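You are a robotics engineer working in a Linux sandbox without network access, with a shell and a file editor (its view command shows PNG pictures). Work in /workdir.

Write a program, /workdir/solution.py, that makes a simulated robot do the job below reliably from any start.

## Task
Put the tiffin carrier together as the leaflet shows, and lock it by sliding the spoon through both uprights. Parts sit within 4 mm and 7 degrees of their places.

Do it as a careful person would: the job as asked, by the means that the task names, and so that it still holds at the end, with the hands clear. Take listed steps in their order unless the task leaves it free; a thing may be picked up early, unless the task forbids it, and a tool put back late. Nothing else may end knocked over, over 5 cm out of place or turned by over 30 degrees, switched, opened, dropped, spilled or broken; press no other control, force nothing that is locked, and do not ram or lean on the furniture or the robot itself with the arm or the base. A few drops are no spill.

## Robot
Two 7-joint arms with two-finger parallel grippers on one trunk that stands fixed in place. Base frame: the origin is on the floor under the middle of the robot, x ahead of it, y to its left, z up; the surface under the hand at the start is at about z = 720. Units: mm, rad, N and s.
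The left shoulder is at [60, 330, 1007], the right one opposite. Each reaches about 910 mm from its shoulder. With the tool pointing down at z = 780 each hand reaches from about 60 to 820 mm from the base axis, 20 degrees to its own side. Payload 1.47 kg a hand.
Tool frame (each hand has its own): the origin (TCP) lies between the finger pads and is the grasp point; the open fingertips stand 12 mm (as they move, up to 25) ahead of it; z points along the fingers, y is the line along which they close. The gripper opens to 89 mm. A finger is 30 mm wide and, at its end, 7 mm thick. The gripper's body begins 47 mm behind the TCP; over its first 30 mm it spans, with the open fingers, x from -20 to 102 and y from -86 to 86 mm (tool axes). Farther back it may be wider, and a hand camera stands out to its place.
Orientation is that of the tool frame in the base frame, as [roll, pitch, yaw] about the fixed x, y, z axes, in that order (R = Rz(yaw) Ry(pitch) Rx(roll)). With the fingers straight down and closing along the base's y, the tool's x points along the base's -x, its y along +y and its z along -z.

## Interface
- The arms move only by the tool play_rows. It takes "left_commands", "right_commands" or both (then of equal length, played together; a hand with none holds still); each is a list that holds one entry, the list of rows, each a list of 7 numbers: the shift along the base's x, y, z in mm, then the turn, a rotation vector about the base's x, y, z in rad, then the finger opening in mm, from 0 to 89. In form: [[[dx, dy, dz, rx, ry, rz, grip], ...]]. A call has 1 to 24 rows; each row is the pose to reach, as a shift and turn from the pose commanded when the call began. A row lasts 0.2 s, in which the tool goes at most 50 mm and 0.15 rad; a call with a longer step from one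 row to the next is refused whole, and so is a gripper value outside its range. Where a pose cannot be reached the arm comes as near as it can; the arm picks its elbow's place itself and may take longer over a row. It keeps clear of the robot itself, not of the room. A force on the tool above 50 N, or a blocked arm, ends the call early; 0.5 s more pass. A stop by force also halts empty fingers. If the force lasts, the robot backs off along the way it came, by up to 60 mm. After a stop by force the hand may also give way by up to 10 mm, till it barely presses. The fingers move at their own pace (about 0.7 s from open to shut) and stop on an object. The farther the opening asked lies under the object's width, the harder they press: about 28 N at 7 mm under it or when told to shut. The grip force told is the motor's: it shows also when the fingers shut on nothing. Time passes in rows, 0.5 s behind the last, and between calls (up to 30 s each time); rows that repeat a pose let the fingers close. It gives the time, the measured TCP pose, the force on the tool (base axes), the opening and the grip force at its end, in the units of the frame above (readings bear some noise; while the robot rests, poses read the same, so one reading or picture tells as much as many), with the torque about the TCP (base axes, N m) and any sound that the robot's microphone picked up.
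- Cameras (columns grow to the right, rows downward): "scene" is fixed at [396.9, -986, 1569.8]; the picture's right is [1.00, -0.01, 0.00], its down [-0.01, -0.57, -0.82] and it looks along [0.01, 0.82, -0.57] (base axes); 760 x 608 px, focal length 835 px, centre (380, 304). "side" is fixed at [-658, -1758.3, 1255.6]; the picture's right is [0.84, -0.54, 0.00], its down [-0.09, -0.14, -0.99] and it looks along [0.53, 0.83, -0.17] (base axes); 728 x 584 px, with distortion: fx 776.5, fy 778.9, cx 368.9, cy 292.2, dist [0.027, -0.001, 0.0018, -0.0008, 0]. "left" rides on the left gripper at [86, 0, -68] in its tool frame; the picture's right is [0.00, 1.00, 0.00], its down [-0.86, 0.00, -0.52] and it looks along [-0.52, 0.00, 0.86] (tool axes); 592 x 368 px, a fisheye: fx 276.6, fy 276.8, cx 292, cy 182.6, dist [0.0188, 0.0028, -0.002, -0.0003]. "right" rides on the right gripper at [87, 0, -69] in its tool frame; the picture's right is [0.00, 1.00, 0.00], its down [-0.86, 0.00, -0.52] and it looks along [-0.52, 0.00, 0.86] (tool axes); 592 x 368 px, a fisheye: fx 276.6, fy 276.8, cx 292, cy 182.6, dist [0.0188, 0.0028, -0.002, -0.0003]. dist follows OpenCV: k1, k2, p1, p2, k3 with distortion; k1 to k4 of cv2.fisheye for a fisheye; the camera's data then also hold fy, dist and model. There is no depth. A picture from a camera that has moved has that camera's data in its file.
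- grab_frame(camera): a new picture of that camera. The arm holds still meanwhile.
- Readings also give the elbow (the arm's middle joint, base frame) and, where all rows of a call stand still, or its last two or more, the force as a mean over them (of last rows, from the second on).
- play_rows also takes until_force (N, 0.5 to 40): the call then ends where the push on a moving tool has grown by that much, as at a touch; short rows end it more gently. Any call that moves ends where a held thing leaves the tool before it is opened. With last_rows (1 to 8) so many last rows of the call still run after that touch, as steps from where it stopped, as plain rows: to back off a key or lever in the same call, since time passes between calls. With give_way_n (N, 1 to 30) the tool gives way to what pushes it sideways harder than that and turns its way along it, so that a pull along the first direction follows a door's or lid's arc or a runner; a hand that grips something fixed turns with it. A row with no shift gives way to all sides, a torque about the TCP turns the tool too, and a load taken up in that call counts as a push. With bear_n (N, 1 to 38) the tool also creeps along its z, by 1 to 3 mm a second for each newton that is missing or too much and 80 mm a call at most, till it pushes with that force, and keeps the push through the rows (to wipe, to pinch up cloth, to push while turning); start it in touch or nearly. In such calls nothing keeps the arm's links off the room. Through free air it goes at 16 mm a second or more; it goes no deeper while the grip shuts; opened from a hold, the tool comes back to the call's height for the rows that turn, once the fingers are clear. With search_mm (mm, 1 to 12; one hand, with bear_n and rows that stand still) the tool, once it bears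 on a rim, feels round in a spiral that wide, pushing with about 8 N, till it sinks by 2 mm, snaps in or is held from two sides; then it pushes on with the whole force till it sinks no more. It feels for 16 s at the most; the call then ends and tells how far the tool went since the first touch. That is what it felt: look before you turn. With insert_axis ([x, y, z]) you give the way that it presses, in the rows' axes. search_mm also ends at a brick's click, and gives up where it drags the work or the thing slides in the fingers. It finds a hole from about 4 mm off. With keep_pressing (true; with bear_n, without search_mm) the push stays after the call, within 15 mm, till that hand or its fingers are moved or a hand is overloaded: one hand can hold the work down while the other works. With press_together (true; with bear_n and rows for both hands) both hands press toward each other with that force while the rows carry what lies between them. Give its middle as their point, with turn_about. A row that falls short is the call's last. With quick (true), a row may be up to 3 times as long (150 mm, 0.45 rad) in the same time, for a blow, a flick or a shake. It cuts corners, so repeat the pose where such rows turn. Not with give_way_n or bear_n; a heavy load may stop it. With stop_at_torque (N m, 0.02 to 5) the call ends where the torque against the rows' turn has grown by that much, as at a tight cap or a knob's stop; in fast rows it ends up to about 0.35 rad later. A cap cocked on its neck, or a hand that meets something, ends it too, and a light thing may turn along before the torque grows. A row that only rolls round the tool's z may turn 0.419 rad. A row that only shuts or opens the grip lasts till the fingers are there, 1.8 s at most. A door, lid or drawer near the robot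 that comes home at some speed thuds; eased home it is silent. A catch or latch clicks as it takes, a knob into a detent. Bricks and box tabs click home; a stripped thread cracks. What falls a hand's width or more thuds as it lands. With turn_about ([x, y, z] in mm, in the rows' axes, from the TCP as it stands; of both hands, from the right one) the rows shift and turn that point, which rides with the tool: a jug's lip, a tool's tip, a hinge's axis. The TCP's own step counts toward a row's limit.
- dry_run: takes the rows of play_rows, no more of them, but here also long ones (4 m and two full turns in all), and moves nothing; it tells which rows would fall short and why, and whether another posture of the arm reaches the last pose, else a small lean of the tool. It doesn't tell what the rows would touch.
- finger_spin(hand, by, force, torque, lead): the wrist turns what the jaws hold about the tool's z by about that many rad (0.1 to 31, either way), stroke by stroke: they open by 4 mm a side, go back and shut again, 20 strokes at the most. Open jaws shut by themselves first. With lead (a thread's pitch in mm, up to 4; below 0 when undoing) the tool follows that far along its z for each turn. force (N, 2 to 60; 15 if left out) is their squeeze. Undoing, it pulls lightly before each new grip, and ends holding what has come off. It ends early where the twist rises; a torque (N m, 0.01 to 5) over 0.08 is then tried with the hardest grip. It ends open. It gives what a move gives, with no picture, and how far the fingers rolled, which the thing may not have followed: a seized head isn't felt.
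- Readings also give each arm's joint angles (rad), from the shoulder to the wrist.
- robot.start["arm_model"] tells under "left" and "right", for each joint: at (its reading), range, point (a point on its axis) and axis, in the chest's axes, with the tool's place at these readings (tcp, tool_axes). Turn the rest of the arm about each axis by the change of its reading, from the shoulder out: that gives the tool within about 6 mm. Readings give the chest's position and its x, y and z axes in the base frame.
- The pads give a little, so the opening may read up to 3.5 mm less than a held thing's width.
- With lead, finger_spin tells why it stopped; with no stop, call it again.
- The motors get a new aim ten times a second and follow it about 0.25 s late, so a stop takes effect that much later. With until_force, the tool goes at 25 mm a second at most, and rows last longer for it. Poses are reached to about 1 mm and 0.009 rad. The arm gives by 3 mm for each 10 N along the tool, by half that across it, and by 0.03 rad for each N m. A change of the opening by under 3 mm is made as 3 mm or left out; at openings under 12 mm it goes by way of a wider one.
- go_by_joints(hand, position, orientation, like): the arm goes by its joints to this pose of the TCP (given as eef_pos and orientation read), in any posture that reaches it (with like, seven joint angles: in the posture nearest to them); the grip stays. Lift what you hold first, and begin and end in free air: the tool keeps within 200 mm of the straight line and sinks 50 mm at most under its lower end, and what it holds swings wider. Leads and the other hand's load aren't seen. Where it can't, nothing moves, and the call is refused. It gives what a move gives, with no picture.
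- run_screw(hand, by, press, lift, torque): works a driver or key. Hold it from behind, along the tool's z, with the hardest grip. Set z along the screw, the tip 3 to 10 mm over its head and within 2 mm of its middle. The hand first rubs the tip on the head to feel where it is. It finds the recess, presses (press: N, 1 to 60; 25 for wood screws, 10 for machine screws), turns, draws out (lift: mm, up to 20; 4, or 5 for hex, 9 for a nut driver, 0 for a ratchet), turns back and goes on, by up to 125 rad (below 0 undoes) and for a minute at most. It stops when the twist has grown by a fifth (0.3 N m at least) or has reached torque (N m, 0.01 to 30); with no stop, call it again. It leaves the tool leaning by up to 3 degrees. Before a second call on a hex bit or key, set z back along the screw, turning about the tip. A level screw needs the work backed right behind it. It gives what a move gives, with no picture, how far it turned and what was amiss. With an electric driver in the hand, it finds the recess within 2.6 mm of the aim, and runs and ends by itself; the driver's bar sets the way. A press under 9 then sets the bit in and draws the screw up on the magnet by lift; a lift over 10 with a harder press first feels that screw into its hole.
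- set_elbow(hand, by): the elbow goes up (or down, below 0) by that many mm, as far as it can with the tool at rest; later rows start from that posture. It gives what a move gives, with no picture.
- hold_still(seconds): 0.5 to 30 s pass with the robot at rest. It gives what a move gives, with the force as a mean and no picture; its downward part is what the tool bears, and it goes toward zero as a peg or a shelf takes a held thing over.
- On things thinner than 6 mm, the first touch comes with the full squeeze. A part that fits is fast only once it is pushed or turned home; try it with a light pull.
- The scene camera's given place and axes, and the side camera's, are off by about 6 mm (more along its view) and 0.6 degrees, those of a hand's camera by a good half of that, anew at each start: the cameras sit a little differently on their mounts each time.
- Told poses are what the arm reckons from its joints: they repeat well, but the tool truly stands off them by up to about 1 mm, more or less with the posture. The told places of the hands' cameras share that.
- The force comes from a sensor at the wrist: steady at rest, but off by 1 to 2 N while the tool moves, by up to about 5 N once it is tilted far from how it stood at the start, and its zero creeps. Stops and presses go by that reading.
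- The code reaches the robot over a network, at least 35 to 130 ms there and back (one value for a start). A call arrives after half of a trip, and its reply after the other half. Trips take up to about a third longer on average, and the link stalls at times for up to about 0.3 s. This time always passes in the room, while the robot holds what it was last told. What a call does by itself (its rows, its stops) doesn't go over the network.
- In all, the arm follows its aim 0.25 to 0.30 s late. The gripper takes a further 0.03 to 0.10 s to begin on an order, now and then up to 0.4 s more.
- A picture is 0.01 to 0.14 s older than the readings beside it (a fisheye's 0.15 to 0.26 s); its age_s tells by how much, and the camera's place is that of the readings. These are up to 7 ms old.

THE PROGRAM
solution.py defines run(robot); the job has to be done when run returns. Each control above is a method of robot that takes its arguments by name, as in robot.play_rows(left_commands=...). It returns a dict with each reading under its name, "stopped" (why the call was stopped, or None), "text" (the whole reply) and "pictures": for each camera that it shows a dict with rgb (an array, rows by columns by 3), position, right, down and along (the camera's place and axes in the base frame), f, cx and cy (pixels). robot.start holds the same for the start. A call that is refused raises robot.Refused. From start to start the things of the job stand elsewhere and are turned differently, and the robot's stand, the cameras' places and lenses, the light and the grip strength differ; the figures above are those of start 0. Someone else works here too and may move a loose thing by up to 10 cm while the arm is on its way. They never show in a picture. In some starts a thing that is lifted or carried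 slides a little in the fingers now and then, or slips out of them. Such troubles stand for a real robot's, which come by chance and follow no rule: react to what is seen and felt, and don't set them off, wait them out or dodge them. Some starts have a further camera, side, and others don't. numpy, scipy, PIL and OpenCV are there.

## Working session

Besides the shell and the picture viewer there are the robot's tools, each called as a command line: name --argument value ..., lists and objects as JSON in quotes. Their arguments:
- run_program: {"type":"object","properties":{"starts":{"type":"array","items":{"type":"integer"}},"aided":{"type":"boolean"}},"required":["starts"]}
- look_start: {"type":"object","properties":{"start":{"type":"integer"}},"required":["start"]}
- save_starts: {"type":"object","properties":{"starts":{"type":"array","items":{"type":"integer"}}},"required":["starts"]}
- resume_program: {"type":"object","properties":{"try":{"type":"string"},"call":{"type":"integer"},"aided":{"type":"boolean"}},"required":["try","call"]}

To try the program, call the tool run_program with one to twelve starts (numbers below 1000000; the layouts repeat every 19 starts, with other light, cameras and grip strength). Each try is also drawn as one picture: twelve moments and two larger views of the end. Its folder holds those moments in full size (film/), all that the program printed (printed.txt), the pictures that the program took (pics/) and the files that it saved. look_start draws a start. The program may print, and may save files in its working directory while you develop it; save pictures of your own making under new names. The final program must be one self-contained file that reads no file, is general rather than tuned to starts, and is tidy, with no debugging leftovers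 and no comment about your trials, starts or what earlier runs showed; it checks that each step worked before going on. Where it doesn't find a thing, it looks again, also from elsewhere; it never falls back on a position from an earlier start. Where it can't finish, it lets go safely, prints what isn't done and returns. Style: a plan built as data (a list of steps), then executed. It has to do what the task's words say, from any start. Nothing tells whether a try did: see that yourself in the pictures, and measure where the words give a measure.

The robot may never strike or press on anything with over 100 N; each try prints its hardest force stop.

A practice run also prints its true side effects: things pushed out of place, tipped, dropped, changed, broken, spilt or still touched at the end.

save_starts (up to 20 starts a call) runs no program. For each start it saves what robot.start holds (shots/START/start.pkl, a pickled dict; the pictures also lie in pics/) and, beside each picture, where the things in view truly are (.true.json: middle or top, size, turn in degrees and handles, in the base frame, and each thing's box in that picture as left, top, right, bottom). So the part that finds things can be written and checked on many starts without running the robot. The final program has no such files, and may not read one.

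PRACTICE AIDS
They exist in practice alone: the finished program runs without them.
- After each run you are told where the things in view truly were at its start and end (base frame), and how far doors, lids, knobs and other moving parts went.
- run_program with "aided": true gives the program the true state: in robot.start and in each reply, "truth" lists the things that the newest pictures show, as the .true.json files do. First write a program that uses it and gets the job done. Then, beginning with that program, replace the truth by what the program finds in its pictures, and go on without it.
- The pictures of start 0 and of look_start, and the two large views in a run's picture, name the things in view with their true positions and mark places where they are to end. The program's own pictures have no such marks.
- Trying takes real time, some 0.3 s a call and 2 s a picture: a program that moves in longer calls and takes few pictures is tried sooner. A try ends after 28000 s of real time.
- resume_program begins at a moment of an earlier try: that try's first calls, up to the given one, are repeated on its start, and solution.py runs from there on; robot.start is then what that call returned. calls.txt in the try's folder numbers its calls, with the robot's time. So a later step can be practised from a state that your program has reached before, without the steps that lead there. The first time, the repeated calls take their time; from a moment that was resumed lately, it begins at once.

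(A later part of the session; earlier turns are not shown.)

```bash
cd /workdir; cat src/e_job.py
```

```text
# ---------------------------------------------------------------- the job

@dataclass
class Step:
    """Bring a part home along a straight way. Places are in the frame's axes."""
    part: str
    home: tuple                         # of the part's origin
    way: tuple                          # from there outward
    clear: float                        # how far out the part is clear of the carrier
    stops: tuple                        # how far out it halts for a look; the last but one is past all uprights' edges
    seated: bool = True                 # whether its way ends against something
    hover: float = 0.0                  # how far above that way it is carried
    watched: bool = False               # whether the other hand watches it from the side


PLAN = [
    Step("deep tin", (0, 0, 3.7), (0, 0, 1), 207, (153, 135, 7)),
    Step("medium tin", (0, 0, 59.8), (0, 0, 1), 151, (107, 89, 7)),
    Step("shallow tin", (0, 0, 105.7), (0, 0, 1), 105, (71, 53, 7)),
    Step("lid", (0, 0, 141.8), (0, 0, 1), 69, (58, 40, 7)),
    Step("handle", (0, 0, 150.5), (0, 0, 1), 60, (32, 14, 7)),
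    Step("spoon", (17.9, 0, 175.6), (1, 0, 0), 165, (146, 133, 25, 14, 5), seated=False, hover=2.0, watched=True),
]

SURVEY = {"left": [(400, 430, 3.9), (520, 330, 2.1), (480, 130, 5.1)],      # x, y and yaw of the tool
          "right": [(400, -300, 2.4), (520, -200, 4.2), (480, 0, 1.2)]}
WORKSPACE = (200, 950, -480, 720)
ATTEMPTS = 12
SLIDES = [pose((x, 0, z), (0, pivot, 0)) for pivot in (0, -0.06, 0.06, -0.15, 0.15, -0.3, 0.3)
          for x, z in ((0, 0), (0, 5), (-5, 0), (5, 0), (0, 11))]           # in the fingers, in the tool's axes
TILTS = [pose(turn=turn) for turn in ((0, 0, 0), (0.2, 0, 0), (-0.2, 0, 0), (0, 0.2, 0), (0, -0.2, 0))]
CONVINCING = 0.37                       # the least merit of a fit that is believed


class Job:
    def __init__(self, robot):
        self.hands = [Hand(robot, name) for name in ("left", "right")]
        self.hand = self.hands[0]       # the one at work
        self.loose = make_parts()       # by name; a part leaves when it is home
        self.frame = self.loose.pop("frame")
        self.carrier = replace(self.frame, name="carrier")      # the frame with all that is on it
        self.first_poses = {}           # by name, where the things stood at the beginning
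        self.step = self.part = None    # the step in hand and its part

    def partner(self, hand):
        return self.hands[hand is self.hands[0]]

    @property
    def idle(self):
        return self.partner(self.hand)

    def use(self, hand):
        self.hand = hand
        self.idle.park()

    def others(self, part):
        """The things on the table besides the part and the load."""
        loads = [hand.held for hand in self.hands]
        return [thing for thing in (self.carrier, *self.loose.values())
                if thing is not part and thing not in loads and thing.pose is not None]

    def blockers(self, part):
        things = [(thing.shape, thing.pose) for thing in self.others(part)]
        return lambda view: view.own + things + (view.load if part is not self.hand.held else [])

    def turns(self):
        """The turns about the frame's axis at which the step can be done."""
        return max(self.frame.twins(np.eye(4)), self.part.twins(np.eye(4)), key=len)

    def place(self, turn, out):
        """The part's pose so far out on its way."""
        return self.carrier.pose @ turn @ level(np.add(self.step.home, np.multiply(self.step.way, out)))

    def progress(self, T):
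        """For the part at T: its turn, how far out it is, and its distance and angle off its way."""
        turn = min(self.turns(), key=lambda turn: norm(difference(self.place(turn, 0), T)[3:]))
        out = apply(inv(self.place(turn, 0)), T[:3, 3]) @ self.step.way
        off = difference(T, self.place(turn, out))
        return turn, out, norm(off[:3]), norm(off[3:]) if self.part.period else tilt_of(T)

    def in_carrier(self, T):
        _, out, distance, _ = self.progress(T)
        return -20 < out < self.step.clear and distance < 40

    # ------------------------------------------------------------ looking

    def tour(self, shift=(0, 0, 0)):
        """Pictures of the whole table, by hand. A hand with a load goes last."""
        views = {}
        for hand in sorted(self.hands, key=lambda hand: bool(hand.held)):
            self.use(hand)
            hand.grip, views[hand] = hand.grip if hand.held else 89, []
            for place in np.add(SURVEY[hand.name], shift):
                hand.travel(pointing_down((*place[:2], TABLE + 340), place[2]))
                views[hand].append(hand.picture())
        return views

    def survey(self):
        """Calibrate the cameras and find all parts."""
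        things, views = [self.carrier, *self.loose.values()], self.tour()
        for hand in self.hands:
            calibrate(hand, views[hand], [], (10, 7, 5, 3, 2, 1.5, 1, 1))
        for thing in things:
            self.spot(thing, sum(views.values(), []), WORKSPACE)
        sightings = [(thing.shape, thing.pose, self.blockers(thing)) for thing in things if thing.pose is not None]
        for hand in self.hands:
            calibrate(hand, views[hand], sightings, (2, 1.5, 1, 1, 1))
        for thing in things:
            if not self.spot(thing, sum(views.values(), [])):
                self.hunt(thing)
            self.first_poses[thing.name] = thing.pose

    def spot(self, part, views, region=None):
        """Update the part's pose from the views. With a region, search its table and the carrier too."""
        blockers, fits = self.blockers(part), []
        if part.pose is not None:
            fits.append(fit(part.shape, part.pose, views, blockers, ON_TABLE if part.lies_flat() else PERCHED))
        if region:
            fits += [f for height in part.lies_at for f in search(part, TABLE + height, views, blockers, region)]
        if part is self.part:
            fits = [f for f in fits if f.pose[2, 3] > TABLE + 1.5 or gap(f.pose, self.carrier.pose) > 60]
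            if region and inside(region, self.carrier.pose):
                guesses = [self.place(turn, out) @ tilt for turn in self.turns()[:2] for tilt in TILTS
                           for out in np.arange(-6, self.step.clear - 8, 6)]
                fits += [fit(part.shape, T, views, blockers, LOOSE, (4, 3, 2, 1.5, 1, 1, 1))
                         for T in promising(part.shape, guesses, views[-2:], blockers, 4)]
        best = max(fits, key=lambda f: f.merit, default=None)
        if best is None or best.merit < CONVINCING:
            return False
        before = best.pose if part.pose is None else part.pose
        part.pose = min(part.twins(best.pose), key=lambda T: norm(difference(T, before)[3:]))
        return True

    def find(self, part):
        """Look for a part where it should be, then around there, then everywhere."""
        views, carrier = self.study(part, self.hand.aim), self.carrier
        if inside(around(part.pose, 150), carrier.pose):
            if self.spot(carrier, views) or self.spot(carrier, views, around(carrier.pose)):
                self.align(views)
        if not (self.spot(part, views) or self.spot(part, views, around(part.pose, 250))):
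            self.hunt(part)

    def hunt(self, part):
        """Search the whole table for the part, each time from other places."""
        for shift in ((-40, 50, 0.3), (40, -50, -0.3)):
            views = sum(self.tour(shift).values(), [])
            if part is self.part:
                self.spot(self.carrier, views, WORKSPACE)
            if self.spot(part, views, WORKSPACE):
                return
        raise Stuck(f"the {part.name} cannot be found")

    def vantages(self, part, near):
        """The tool poses to the two sides of near from which the part shows best."""
        hand, blockers, across = self.hand, self.blockers(part), level((0, 0, 0), yaw_of(near))

        def worth(tool):
            camera = Camera(hand, tool)
            own_eye = apply(inv(part.pose), camera.pose[:3, 3])
            points, tangents, weights, _ = part.shape.outline(own_eye)
            weights = weights * camera.sees(apply(part.pose, points), blockers(camera))
            weights *= norm(np.cross(tangents, unit(own_eye - points)), axis=1) / norm(own_eye - points, axis=1)
            return min(weights[points[:, 0] > 0].sum(), weights[points[:, 0] < 0].sum()) / (1 + hand.strain(tool) / 20)

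        centre = pose(part.pose[:3, 3], rotvec(near)) if hand.held else pointing_down(part.pose[:3, 3], yaw_of(near))
        return [max((hand.aloft(pose(apply(across, np.array([x, side * y, 0]))) @ centre)
                     for x in (-50, 10, 70) for y in (60, 110, 160)), key=worth) for side in (-1, 1)]

    def study(self, part, near):
        """Pictures of the part from both sides of near."""
        views = []
        for tool in sorted(self.vantages(part, near), key=lambda T: gap(T, self.hand.aim)):
            self.hand.travel(tool)
            views += self.look()
        return views

    def side_view(self):
        view, hand = self.idle.picture(), self.hand
        view.own.append((hand_shape(hand.opening, whole=True), hand.tool))
        view.load = [(hand.held.shape, hand.load)]
        return view

    def look(self, just_taken=False):
        """The working hand's picture, and the other's if it is watching. They tell how the load sits."""
        hand, part = self.hand, self.hand.held
        views = [hand.picture()]
        if not part:
            return views
        views += [] if self.idle.parked else [self.side_view()]
        expected, blockers, afresh = hand.load, self.blockers(part), just_taken or len(views) > 1
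        kept = fit(part.shape, expected, views, blockers, SLID if afresh else SNUG, (2, 1.5, 1, 1))
        guesses = promising(part.shape, [hand.tool @ slide @ hand.hold for slide in SLIDES], views, blockers, 3)
        slid = max((fit(part.shape, T, views, blockers, LOOSE, (5, 3, 2, 1.5, 1, 1)) for T in guesses),
                   key=lambda f: f.merit)
        if slid.merit > max(kept.merit + 0.1, CONVINCING) and shift_in_pictures(part.shape, kept.pose, slid.pose, views) > 2:
            hand.hold = inv(hand.tool) @ slid.pose
        elif kept.scores.max(initial=0) < 0.3:
            raise Setback(f"the {part.name} cannot be made out in the fingers")
        elif afresh or shift_in_pictures(part.shape, expected, kept.pose, views) > 2.2:
            hand.hold = inv(hand.tool) @ kept.pose
        for view in views:
            view.load = [(part.shape, hand.load)]
        return views

    def align(self, views):
        """Refine the carrier's pose by the frame's own edges."""
        carrier, blockers = self.carrier, self.blockers(self.carrier)
        stack = [(carrier.shape, carrier.pose)]
        frame = fit(self.frame.shape, carrier.pose, views, lambda view: blockers(view) + stack, ON_TABLE, (1.5, 1, 1, 1))
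        if frame.seen > 120:
            carrier.pose = frame.pose

    def check_carrier(self, views):
        carrier = self.carrier
        now = fit(carrier.shape, carrier.pose, views, self.blockers(carrier), (3, 3, 0.02, 1e-4, 1e-4, 0.01))
        if now.seen > 35 and (now.merit < 0.27 or gap(now.pose, carrier.pose) > 4 / len(views)):
            raise Setback("the carrier has moved")

    def post_watcher(self, tools):
        """Bring the idle hand to the side of the load's way, if there is room, and take its bearings by the carrier."""
        watcher, carrier = self.idle, self.carrier
        cost, post = self.best_post(self.hand, tools)
        if cost < np.inf and watcher.can_follow([post]):
            watcher.grip = 89
            watcher.travel(post)
            seen = fit(carrier.shape, carrier.pose, [self.side_view()], self.blockers(carrier), PERCHED)
            if seen.merit < 0.3:
                raise Setback("the carrier has moved")
            watcher.tool = carrier.pose @ inv(seen.pose) @ watcher.tool

    # ------------------------------------------------------------ choosing

    def crowding(self, tools):
        """What it costs that the open hand comes near other things at these tool poses."""
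        body = hand_shape(self.part.opening, whole=True)
        points = np.vstack([apply(thing.pose, thing.bulk) for thing in self.others(self.part)])
        room = min(body.clearance(apply(inv(T), points[norm(points - T[:3, 3], axis=1) < 240])) for T in tools)
        return np.inf if room < 1 else max(16 - room, 0) ** 2 / 12

    def best_post(self, hand, tools):
        """(cost, tool pose) of the partner's best place for a side view while the hand is at these tool poses."""
        watcher, carrier, busy = self.partner(hand), self.carrier, hand.footprint(tools)

        def cost(post):
            way = [pose(share * difference(watcher.rest, post)[:3]) @ post for share in (0, 0.2, 0.4, 0.6)]
            room = norm(watcher.footprint(way)[:, None] - busy, axis=-1).min()
            slant = np.cos(yaw_of(post) - yaw_of(carrier.pose))
            return np.inf if room < 150 else watcher.strain(post) + 8 * slant ** 2 + (max(220 - room, 0) / 30) ** 2

        posts = [pointing_down(apply(level(carrier.pose[:3, 3], yaw), np.array([distance, 0, 310])), yaw, lean)
                 for yaw in np.arange(0, 2 * np.pi, 0.2) for distance, lean in ((130, -0.45), (180, -0.6))]
        return cheapest((cost(post), post) for post in posts)

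    def easiest_turn(self, hand, hold):
        """(cost, turn) of the easiest way to bring the part home with this hold."""
        best = np.inf, None
        for turn in self.turns():
            tools = [self.place(turn, out) @ inv(hold) for out in np.linspace(0, self.step.clear, 4)]
            cost = max(map(hand.strain, tools))
            if cost < best[0]:
                cost += self.crowding(tools) + (min(self.best_post(hand, tools)[0], 25) if self.step.watched else 0)
                best = cheapest([best, (cost, turn)])
        return best

    def choose_grasp(self):
        """Choose a hand; return its grasp and the part's twin. Failing all else, any grasp that lifts the part."""
        part, options = self.part, []
        for hand, grasp in itertools.product(self.hands, part.grasps):
            onward = None
            for twin in part.twins(np.eye(4)):
                tools = [raised(part.pose @ twin @ grasp.closing, height) for height in (0, 35, 70, 140, 210)]
                cost = grasp.cost + max(map(hand.strain, tools[:3])) + (hand is not self.hand)
                if cost < np.inf and lowest_point(tools[0], part.opening) > TABLE + 0.4:
                    if onward is None:
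                        onward = min(self.easiest_turn(hand, inv(grasp.carrying))[0], 100)
                    options.append((cost + onward + self.crowding(tools), hand, grasp, twin))
        for cost, hand, grasp, twin in sorted(options, key=lambda option: option[0])[:12]:
            closing = part.pose @ twin @ grasp.closing
            if cost < np.inf:
                self.use(hand)
                if hand.can_follow([hand.aloft(hand.aim), hand.aloft(closing), closing]):
                    return grasp, twin
        raise Stuck(f"the {part.name} cannot be reached")

    def choose_free_place(self):
        """A pose for the load near the carrier: its own rest, or bare table among or before the parts."""
        hand, part = self.hand, self.part
        places = [self.first_poses[part.name]]
        if part.lies_at[0] == 0:
            stood = np.array([T[:2, 3] for T in self.first_poses.values()])
            spots = np.mgrid[WORKSPACE[0]:WORKSPACE[1]:20, WORKSPACE[2]:WORKSPACE[3]:20].reshape(2, -1).T
            spots = spots[Delaunay(np.vstack([stood, stood * (0, 1) + (380, 0)])).find_simplex(spots) >= 0]
            taken = np.vstack([apply(thing.pose, thing.bulk)[:, :2] for thing in self.others(part)])
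            places = [level((*spot, TABLE), yaw) for spot in spots if norm(taken - spot, axis=1).min() > 85
                      for yaw in np.arange(8) * np.pi / 4]

        def cost(T):
            return hand.strain(T @ inv(hand.hold)) + gap(T, self.carrier.pose) / 30

        options = [(cost(T) + self.crowding([T @ inv(hand.hold)]), T) for T in sorted(places, key=cost)[:80]]
        cost, place = cheapest(options)
        if cost == np.inf:
            raise Stuck(f"there is no room to put the {part.name} down")
        return place

    # ------------------------------------------------------------ handling

    def pick(self):
        grasp, twin = self.choose_grasp()
        hand, part, planned = self.hand, self.part, self.part.pose

        def closing():
            return part.pose @ twin @ grasp.closing

        hand.grip = part.opening
        hand.travel(closing())
        hand.feel_to(hand.within_reach(raised(closing(), 65)))
        if (not self.spot(part, self.look(), around(part.pose))
                or gap(part.pose, planned) > 12 or norm(difference(part.pose, planned)[3:]) > 0.2):
            raise Setback(f"the {part.name} is not where it was")
        hand.feel_to(raised(closing(), 50))
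        hand.feel_to(closing(), touch=4)
        if not self.spot(part, self.look()) or gap(closing(), hand.tool) > 5:
            raise Setback(f"the {part.name} is not between the fingers")
        hand.go(closing())
        hand.set_grip(0)
        if not part.width[0] < hand.opening < part.width[1]:
            raise Setback(f"the fingers have not closed on the {part.name}")
        hand.held, hand.hold = part, inv(grasp.carrying) @ grasp.closing @ inv(hand.tool) @ part.pose @ twin
        if not self.in_carrier(hand.load):
            hand.go(raised(hand.aim, 25), step=10)
        self.look(just_taken=True)

    def approach(self):
        """Make sure of the carrier's place; return the turn to use and the pictures."""
        hand, carrier, expected = self.hand, self.carrier, self.carrier.pose
        cost, turn = self.easiest_turn(hand, hand.hold)
        if cost == np.inf:
            self.set_aside()
            raise Setback(f"the {self.part.name} has to be taken anew")
        views = self.study(carrier, self.place(turn, self.step.clear) @ inv(hand.hold))
        if not (self.spot(carrier, views[-1:], around(expected)) and self.spot(carrier, views)):
            self.find(carrier)
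            raise Setback("the carrier is not where it was")
        if gap(carrier.pose, expected) > 10:
            raise Setback("the carrier is not where it was")
        self.align(views)
        return turn, views

    def thread(self):
        """Bring the load from stop to stop, looking at each and feeling its way between them."""
        hand, step = self.hand, self.step
        turn, views = self.approach()

        def tool(out):
            return raised(self.place(turn, out), step.hover) @ inv(hand.hold)

        def look_and_correct(out):
            latest = self.look()
            self.check_carrier(latest)
            if out >= step.stops[0]:
                views.append(latest[0])
                self.align(views)
            if np.abs(difference(tool(out), hand.aim) * (1, 1, 1, 100, 100, 100)).max() > 0.4:
                hand.feel_to(tool(out), step=2, touch=4)

        hand.travel(tool(step.clear))
        hand.feel_to(tool(step.clear))
        if step.watched:
            self.post_watcher([tool(out) for out in np.linspace(0, step.clear, 4)])
        outward = self.place(turn, 0)[:3, :3] @ step.way
        for out, end in zip((step.clear, *step.stops), step.stops):
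            look_and_correct(out)
            if out - end > 20:
                hand.feel_to(tool(end), touch=4)
                continue
            before = hand.force()
            if not hand.go(tool(end), step=1.5, touch=3) or (hand.force() - before) @ outward > 1.0:
                raise Setback(f"the {step.part} has met an upright")
        look_and_correct(step.stops[-1])

    def slide(self, end, **how):
        """Move the load along its way, from where it is, till it is that far out. False after a touch."""
        turn, out, _, _ = self.progress(self.hand.load)
        shift = self.place(turn, end)[:3, 3] - self.place(turn, out)[:3, 3]
        return self.hand.go(pose(shift) @ self.hand.aim, **how)

    def insert(self):
        hand, step = self.hand, self.step
        _, out, distance, angle = self.progress(hand.load)
        if not (-20 < out < step.stops[-2] + 2 and distance < 4 and angle < 0.09):
            self.back_off()
            self.thread()
        touched = not self.slide(-4 if step.seated else 0, step=1, touch=3)
        out = self.progress(hand.load)[1]
        if touched and out > 2.5:
            raise Setback(f"the {step.part} has stopped {out:.0f} mm short")
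        self.let_go()

    def let_go(self):
        hand = self.hand
        self.part.pose, hand.held = hand.load, None
        hand.set_grip(self.part.opening)
        hand.feel_to(raised(hand.aim, 35))

    def set_aside(self):
        hand = self.hand
        tool = self.choose_free_place() @ inv(hand.hold)
        hand.travel(tool)
        hand.feel_to(hand.within_reach(raised(tool, 40)))
        hand.go(raised(tool, -15), step=1.5, touch=3)
        self.let_go()

    def back_off(self):
        """Rise clear of everything, with the load if there is one."""
        hand = self.hand
        if hand.held and self.in_carrier(hand.load):
            if not self.slide(self.step.clear, touch=10):
                raise Setback(f"the {self.part.name} is caught in the carrier")
        elif not hand.held and hand.grip < self.part.opening:
            hand.set_grip(self.part.opening)
        hand.go(hand.aloft(hand.aim))
        self.idle.park()

    def is_home(self):
        self.find(self.part)
        _, out, distance, angle = self.progress(self.part.pose)
        return abs(out) < 2.5 and distance < 3.5 and angle < 0.09

    def carry_out(self, step):
        """Each round but the first begins by checking what the one before has achieved."""
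        self.step, self.part = step, self.loose[step.part]
        for attempt in range(ATTEMPTS):
            try:
                if attempt:
                    self.back_off()
                    if not self.hand.held and self.is_home():
                        return self.add_to_carrier()
                if not self.hand.held:
                    self.pick()
                self.insert()
            except Setback as setback:
                print(f"Setback: {setback}.")
        raise Stuck(f"the {step.part} would not go home")

    def add_to_carrier(self):
        part, carrier, height = self.loose.pop(self.step.part), self.carrier, self.step.home[2]
        if self.step.seated:
            plan = [(z + height, marks) for z, marks in part.plan[:1]] if part.round_plan else carrier.plan
            self.carrier = replace(carrier, shape=carrier.shape.joined(part.shape, height), plan=plan)

    def leave(self):
        """Put down what is still held and clear the hands."""
        self.hand = max(self.hands, key=lambda hand: (bool(hand.held), hand is self.hand))
        if self.hand.held:
            self.back_off()
            self.set_aside()
        self.idle.park()
        self.hand.park()


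def run(robot):
    job, left = Job(robot), list(PLAN)
    try:
        job.survey()
        while left:
            job.carry_out(left[0])
            print(f"The {left.pop(0).part} is in place.")
    except (Stuck, Setback, robot.Refused) as reason:
        print(f"Stopping: {reason}. Not done: {', '.join(step.part for step in left)}.")
    try:
        job.leave()
    except (Stuck, Setback, robot.Refused) as reason:
        print(f"The hands are not clear: {reason}.")
```

```bash
cd /workdir; cat dev/hook.py dev/resume.py dev/rv.py dev/off.py dev/ed.py dev/build.sh dev/t_plan.py dev/crop.py; ls runs
```

```text
# ======== debug hook (dev builds only)
import pickle as _pk, time as _tm, traceback as _tb, base64 as _b64, zlib as _z
_LOG=[]; _S={'t':0,'job':None,'truth':None,'n':0,'rel':None,'ck':{}}
_RESUME=None
def _f(a,n=1): return '['+' '.join('%.*f'%(n,v) for v in a)+']'
def _say(*a): _LOG.append(('say','%d %.0fs '%(_S['n'],_S['t'])+' '.join(map(str,a))))
_print=print
def print(*a): _print(*a); _say('PRINT',*a)
_DZ={'spoon':-1.6,'lid':13,'handle':36.3,'carrier':99,'deep tin':31,'medium tin':26,'shallow tin':21}
def _true(name):
    key={'carrier':'frame'}.get(name,name).split()[0]
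    for t in _S['truth'] or []:
        if key in t['name']: return t
def _err(part,T):
    t=_true(part.name)
    if not t: return ''
    c=apply(T,np.array([0,0,_DZ[part.name]]))
    return 'err %s yaw %.1f tilt %.1f/%s'%(_f(c-t['centre']),np.degrees(wrap(yaw_of(T)-np.radians(t['yaw']),part.period or 1e-9)),np.degrees(tilt_of(T)),t['tilt'])
class _Robot:
    def __init__(s,r,start): s.r=r; s.start=start; s.Refused=r.Refused
    def __getattr__(s,n):
        def call(**k):
            _S['n']+=1
            try: r=getattr(s.r,n)(**k)
            except s.Refused as e: _say('REFUSED',n,e); raise
            _S['t']=r.get('time',_S['t'])
            if r.get('truth'): _S['truth']=r.get('truth')
            if n=='dry_run' and 'short' in r['text']: _say('dry',r['text'][:200])
            if n in('play_rows','hold_still'):
                j=_S['job']; h=[x for x in ('left','right') if x+'_commands' in k]; h=h[0] if h else j.hand.name
                extra=[l[:90] for l in r['text'].split('\n') if l and not l.startswith(('time','left_','right_','chest','left joints','right joints','stopped in row','truth'))]
                if r['stopped'] or extra or n=='hold_still': _say(n,(r['stopped'] or '')[:70],extra,_f(r[h+'_eef_pos']),'F',_f(r[h+'_wrist_force'],2),'w',r[h+'_grip_width'])
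                t=j.part and r.get('truth') and _true(j.part.name)
                if t:
                    T=pose(r[h+'_eef_pos'],Rotation.from_euler('xyz',r[h+'_orientation']).as_rotvec())
                    held=j.hand and j.hand.held
                    rel=np.r_[apply(inv(T),np.array(t['centre'])) if held else t['centre'],np.degrees(wrap(np.radians(t['yaw'])-(yaw_of(T) if held else 0))),t['tilt']]
                    if _S['rel'] is None or np.abs(rel-_S['rel']).max()>1.9:
                        _S['rel']=rel; _say('   TRUE',j.part.name,'in tool' if held else 'at',_f(rel),t['foot_top_z'],'tool',_f(T[:3,3],0),'w',r[h+'_grip_width'])
            return r
        return call
_picture=Hand.picture
def _pic(s):
    v=_picture(s); j=_S['job']; v.index=sum(e[0]=='view' for e in _LOG)
    _LOG.append(('view',dict(i=v.index,hand=s.name,tool=v.tool,mount=s.mount,opening=s.opening,held=s.held and s.held.name,hold=s.hold,truth=_S['truth'],jpg=cv2.imencode('.png',v.rgb)[1],loose={k:p.pose for k,p in j.loose.items()},carrier=j.carrier.pose)))
    return v
Hand.picture=_pic
_fit=fit
def fit(shape,start,views,*a,**k):
    f=_fit(shape,start,views,*a,**k); _S.setdefault('fits',[]).append(f); return f
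def _ff(f): return '%.2f%s%d'%(f.merit,_f(f.scores,2),f.seen)
def _wrap(name,after):
    old=getattr(Job,name)
    def new(s,*a,**k):
        _S['fits']=[]; _S['hold']=s.hand.hold
        try: r=old(s,*a,**k)
        except Setback:
            _say(name,'raised',[_ff(f) for f in _S['fits'][-4:]]); raise
        after(s,r,*a,**k); return r
    setattr(Job,name,new)
def _best(): return ' '.join(_ff(f) for f in sorted(_S['fits'],key=lambda f:-f.merit)[:2])
_wrap('spot',lambda s,r,p,views,region=None:_say('spot',p.name,[v.index for v in views],r,_best(),*((_f(p.pose[:3,3]),'%.1f'%np.degrees(yaw_of(p.pose)),_err(p,p.pose)) if p.pose is not None else ())))
_wrap('look',lambda s,v,**k:s.hand.held and _say('hold',[w.index for w in v],s.hand.held.name,'kept',_ff(_S['fits'][0]),'slid',_ff(max(_S['fits'][1:],key=lambda f:f.merit)),'NEW' if s.hand.hold is not _S['hold'] else '',_f(s.hand.hold[:3,3]),_f(np.degrees(rotvec(pose(turn=(np.pi,0,0))@s.hand.hold))),'w',s.hand.opening,_err(s.hand.held,s.hand.load)))
_wrap('align',lambda s,r,views:_say('align',_best(),_f(s.carrier.pose[:2,3]),'%.1f'%np.degrees(yaw_of(s.carrier.pose)),_err(s.carrier,s.carrier.pose)))
_wrap('check_carrier',lambda s,r,v:_say('check',[w.index for w in v],_best(),_f(difference(_S['fits'][-1].pose,s.carrier.pose)[:2])))
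_wrap('post_watcher',lambda s,r,t:_say('watcher',_f(s.idle.aim[:3,3]),'%.0f'%np.degrees(yaw_of(s.idle.aim)),_best(),_S['fits'] and _f(difference(_S['fits'][-1].pose,s.carrier.pose)*(1,1,1,57,57,57))))
def _truly(s):
    t,c=_true(s.part.name),_true('carrier')
    return 'TRULY %s yaw %.0f tilt %s'%(_f(apply(inv(level(np.array(c['centre'])-99*UP,np.radians(c['yaw']))),np.array(t['centre'])-_DZ[s.part.name]*UP)),np.degrees(wrap(np.radians(t['yaw']-c['yaw']),np.pi)),t['tilt']) if t and c else ''
_wrap('is_home',lambda s,r:_say('home',s.part.name,r,_f(s.progress(s.part.pose)[1:],2),_truly(s)))
_wrap('choose_grasp',lambda s,r:_say('=== grasp',s.part.name,s.hand.name,_f(r[0].closing[:3,3]),_f(r[0].closing[:3,2],2),'twin %.0f'%np.degrees(yaw_of(r[1]))))
_let=Job.let_go
def _let_go(s): _say('let go',_f((inv(s.carrier.pose)@s.hand.load)[:3,3]),_truly(s)); _let(s)
Job.let_go=_let_go
_carry=Job.carry_out
def _carry_out(s,step):
    _S['ck'][step.part]=dict(n=_S['n'],hands=[{k:getattr(h,k) for k in ('mount','aim','grip','tool','opening','roll')} for h in s.hands],hand=s.hands.index(s.hand),loose={k:p.pose for k,p in s.loose.items()},carrier=s.carrier.pose,first=s.first_poses)
    _say('######## STEP',step.part); _carry(s,step)
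Job.carry_out=_carry_out
_init=Job.__init__
def _new(s,r): _init(s,r); _S['job']=s
Job.__init__=_new
_run=run
def run(robot):
    start=robot.start
    if _RESUME:
        start,name,ck=_pk.loads(_z.decompress(_b64.b64decode(_RESUME))); _S['n']=ck['n']
        def survey(s):
            while PLAN[0].part!=name: s.step=PLAN.pop(0); s.add_to_carrier()
            for h,d in zip(s.hands,ck['hands']): h.__dict__.update(d)
            for k,T in ck['loose'].items(): s.loose[k].pose=T
            s.hand=s.hands[ck['hand']]; s.carrier.pose=ck['carrier']; s.first_poses=ck['first']
        done=[]
        while PLAN[0].part!=name: done.append(PLAN.pop(0))
        def survey2(s):
            for st in done: s.step=st; s.add_to_carrier()
            survey(s)
        Job.survey=survey2
    t0=_tm.process_time()
    try: _run(_Robot(robot,start))
    except Exception: print(_tb.format_exc())
    finally:
        _say('cpu %.0f'%(_tm.process_time()-t0))
        open('log.txt','w').write('\n'.join(e[1] for e in _LOG if e[0]=='say')+'\n')
        _pk.dump(({k:v for k,v in start.items()},[e[1] for e in _LOG if e[0]=='view']),open('views.pkl','wb'))
        _pk.dump(_S['ck'],open('ck.pkl','wb'))
# usage: resume.py RUN_FOLDER STEP [extra.py]  -> builds solution.py that resumes at that step; prints the call number
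import sys,pickle,zlib,base64,subprocess,numpy as np
d='/workdir/runs/'+sys.argv[1]; name=sys.argv[2]
start,_=pickle.load(open(d+'/views.pkl','rb')); ck=pickle.load(open(d+'/ck.pkl','rb'))[name]
start=dict(start); start['pictures']={k:{**p,'rgb':np.zeros_like(p['rgb'])} for k,p in start['pictures'].items() if k in('left','right')}
blob=base64.b64encode(zlib.compress(pickle.dumps((start,name,ck)))).decode()
subprocess.run(['/workdir/dev/build.sh','dev/hook.py',*sys.argv[3:]],cwd='/workdir')
s=open('/workdir/solution.py').read().replace('_RESUME=None','_RESUME=%r'%blob); open('/workdir/solution.py','w').write(s)
print('call',ck['n'])
import sys; sys.path.insert(0,'/workdir/dev')
from off import *
class Run:
    def __init__(s,name):
        d=glob.glob(f'/workdir/runs/{name}*')[0] if not name.startswith('/') else name
        if glob.glob(f'/workdir/runs/{name}'): d=f'/workdir/runs/{name}'
        s.start,s.rec=pickle.load(open(d+'/views.pkl','rb')); s.hands={k:Hand(Fake(s.start),k) for k in ('left','right')}; s.parts=make_parts()
        for r in s.rec: s.hands[r['hand']].mount=r['mount']
    def view(s,i):
        r=s.rec[i]; h=s.hands[r['hand']]; h.tool=r['tool']; h.opening=r['opening']; h.held=s.parts.get(r['held']); h.hold=r['hold']
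        return View(h,cv2.imdecode(r['jpg'],1))
    def true(s,i,name):
        key=name.split()[0]; t=[t for t in s.rec[i]['truth'] if key in t['name']][0]
        dz={'spoon':-1.6,'lid':13,'handle':36.3,'frame':99,'deep tin':31,'medium tin':26,'shallow tin':21}[name]
        return level(np.array(t['centre'])-dz*UP,np.radians(t['yaw']))
    def items(s,i):
        r=s.rec[i]; it=[(s.parts[k].shape,T) for k,T in r['loose'].items() if T is not None and k!=r['held']]
        if r['carrier'] is not None: it.append((s.parts['frame'].shape,r['carrier']))
        if r['held']: it.append((s.parts[r['held']].shape,r['tool']@s.rec[min(i+1,len(s.rec)-1)]['hold']))
        return it
if __name__=='__main__':
    R=Run(sys.argv[1]); sc=int(sys.argv[2]); ids=list(map(int,sys.argv[3:]))
    mont([lab(draw(R.view(i),R.items(i) if sc>0 else [],abs(sc),lambda v:v.own),i) for i in ids],max(1,3//abs(sc)+(abs(sc)==2)))
import sys,pickle,glob,time
sys.path.insert(0,'/workdir/dev')
src=''.join(open(f).read() for f in sorted(glob.glob('/workdir/src/*.py')))
open('/tmp/sol_all.py','w').write(src)
sys.path.insert(0,'/tmp')
from sol_all import *
from mont import mont,lab
np.set_printoptions(precision=2,suppress=True,linewidth=160)
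class Fake:
    class Refused(Exception): pass
    def __init__(s,start): s.start=start
def truth_of(tr):
    out={}
    for t in tr:
        n=t['name'].replace('tiffin','').strip(); out[n]=t
    return out
def load_survey(n):
    start,log=pickle.load(open(f'/workdir/runs/008_start{n}/survey.pkl','rb'))
    rb=Fake(start); hands={k:Hand(rb,k) for k in ('left','right')}; views={'left':[],'right':[]}
    for k,tool,rgb,op in log:
        h=hands[k]; h.tool=tool; h.opening=op; views[k].append(View(h,rgb))
    return start,hands,views
def draw(view,items,sc=2,blockers=None):
    im=cv2.resize(view.rgb[:,:,::-1],None,fx=sc,fy=sc,interpolation=cv2.INTER_CUBIC).copy()
    for shape,T in items:
        p,_,w,key=shape.outline(apply(inv(T),view.pose[:3,3])); p=apply(T,p)
        if not len(p): continue
        s=view.sees(p,blockers(view) if blockers else ())
        for (u,v),k in zip(view.project(p[s]),key[s]):
            x,y=int(round((u+.5)*sc-.5)),int(round((v+.5)*sc-.5))
            im[y:y+1+(sc>2),x:x+1+(sc>2)]=(255,0,255) if k else (255,255,0)
    return im
G='/workdir/src/a_geometry.py'; V='/workdir/src/b_vision.py'; P='/workdir/src/c_parts.py'; H='/workdir/src/d_hand.py'; J='/workdir/src/e_job.py'; K='/workdir/dev/hook.py'
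def sub(f,a,b):
    s=open(f).read(); assert s.count(a)==1,(f,a,s.count(a)); open(f,'w').write(s.replace(a,b))
def between(f,a,b,new):
    s=open(f).read(); i=s.index(a); j=s.index(b,i); open(f,'w').write(s[:i]+new+s[j:])
#!/bin/bash
# build.sh [extra files...]
cd /workdir; cat src/*.py "$@" > solution.py
import sys,json; sys.path.insert(0,'/workdir/dev')
from off import *
NAMES={'carrier':'frame','deep tin':'deep  tin','medium tin':'medium  tin','shallow tin':'shallow  tin','lid':'lid','handle':'handle','spoon':'spoon'}
Hand.can_follow=lambda s,w:True; Hand.park=lambda s:None
for n in map(int,sys.argv[1:] or range(19)):
    start=pickle.load(open(f'shots/{n}/start.pkl','rb')); tr={}
    for f in glob.glob(f'shots/{n}/pics/*.true.json'):
        j=json.load(open(f)); tr.update(truth_of(j if isinstance(j,list) else j['things']))
    job=Job(Fake(start)); t0=time.process_time()
    try:
        for p in [job.carrier,*job.loose.values()]:
            t=tr[NAMES[p.name]]; p.pose=job.first_poses[p.name]=level((*t['centre'][:2],TABLE+p.lies_at[0]),np.radians(t['yaw']))
    except KeyError as e: print(n,'missing',e); continue
    out=[]
    for st in PLAN:
        job.step,job.part=st,job.loose[st.part]
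        try:
            g,tw=job.choose_grasp(); h=job.hand; c=job.easiest_turn(h,inv(g.carrying))[0]; p=job.part; T=p.pose@tw@g.closing
            h.held,h.hold=p,inv(g.carrying); F=job.choose_free_place(); h.held=None
            out.append('%s g%.0f p%.0f+%.0f in%.0f f%.0f'%(h.name[0],g.cost,h.strain(T),job.crowding([T]),c,gap(F,job.carrier.pose))+(str(F[:2,3]) if c==np.inf else ''))
        except Stuck as e: out.append('STUCK '+str(e)); job.hand.held=None
        job.add_to_carrier()
    print(n,' | '.join(out),'%.0fs'%(time.process_time()-t0),flush=True)
# crop.py RUN scale  id:x0,y0,x1,y1[:n] ...   (n = no overlay)
import sys; sys.path.insert(0,'/workdir/dev')
from rv import *
R=Run(sys.argv[1]); sc=int(sys.argv[2]); ims=[]
for a in sys.argv[3:]:
    p=a.split(':'); i=int(p[0]); x0,y0,x1,y1=map(int,p[1].split(','))
    items=[] if len(p)>2 else R.items(i)
    if len(p)==2 and not R.rec[i]['held'] and R.rec[i-1]['held'] and R.rec[i-1]['hand']!=R.rec[i]['hand']:
        r=R.rec[i-1]; nxt=[q for q in R.rec[i:] if q['held']]
        items=[(R.parts['frame'].shape,r['carrier']),(R.parts[r['held']].shape,r['tool']@(nxt[0] if nxt else r)['hold'])]
    ims.append(lab(draw(R.view(i),items,sc)[y0*sc:y1*sc,x0*sc:x1*sc].copy(),i))
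h=max(i.shape[0] for i in ims); w=max(i.shape[1] for i in ims)
mont([cv2.copyMakeBorder(i,0,h-i.shape[0],0,w-i.shape[1],0) for i in ims],max(1,1800//w))
002_start0
003_start0
004_start0
005_start0
005_start12
007_start0
008_start1
008_start10
008_start13
008_start14
008_start16
008_start2
008_start25
008_start3
008_start4
008_start6
008_start8
008_start9
009_start1
010_start0
011_start25
011_start26
011_start28
012_start27
012_start29
012_start30
012_start32
012_start34
012_start36
012_start37
012_start41
012_start43
012_start45
012_start47
012_start63
```

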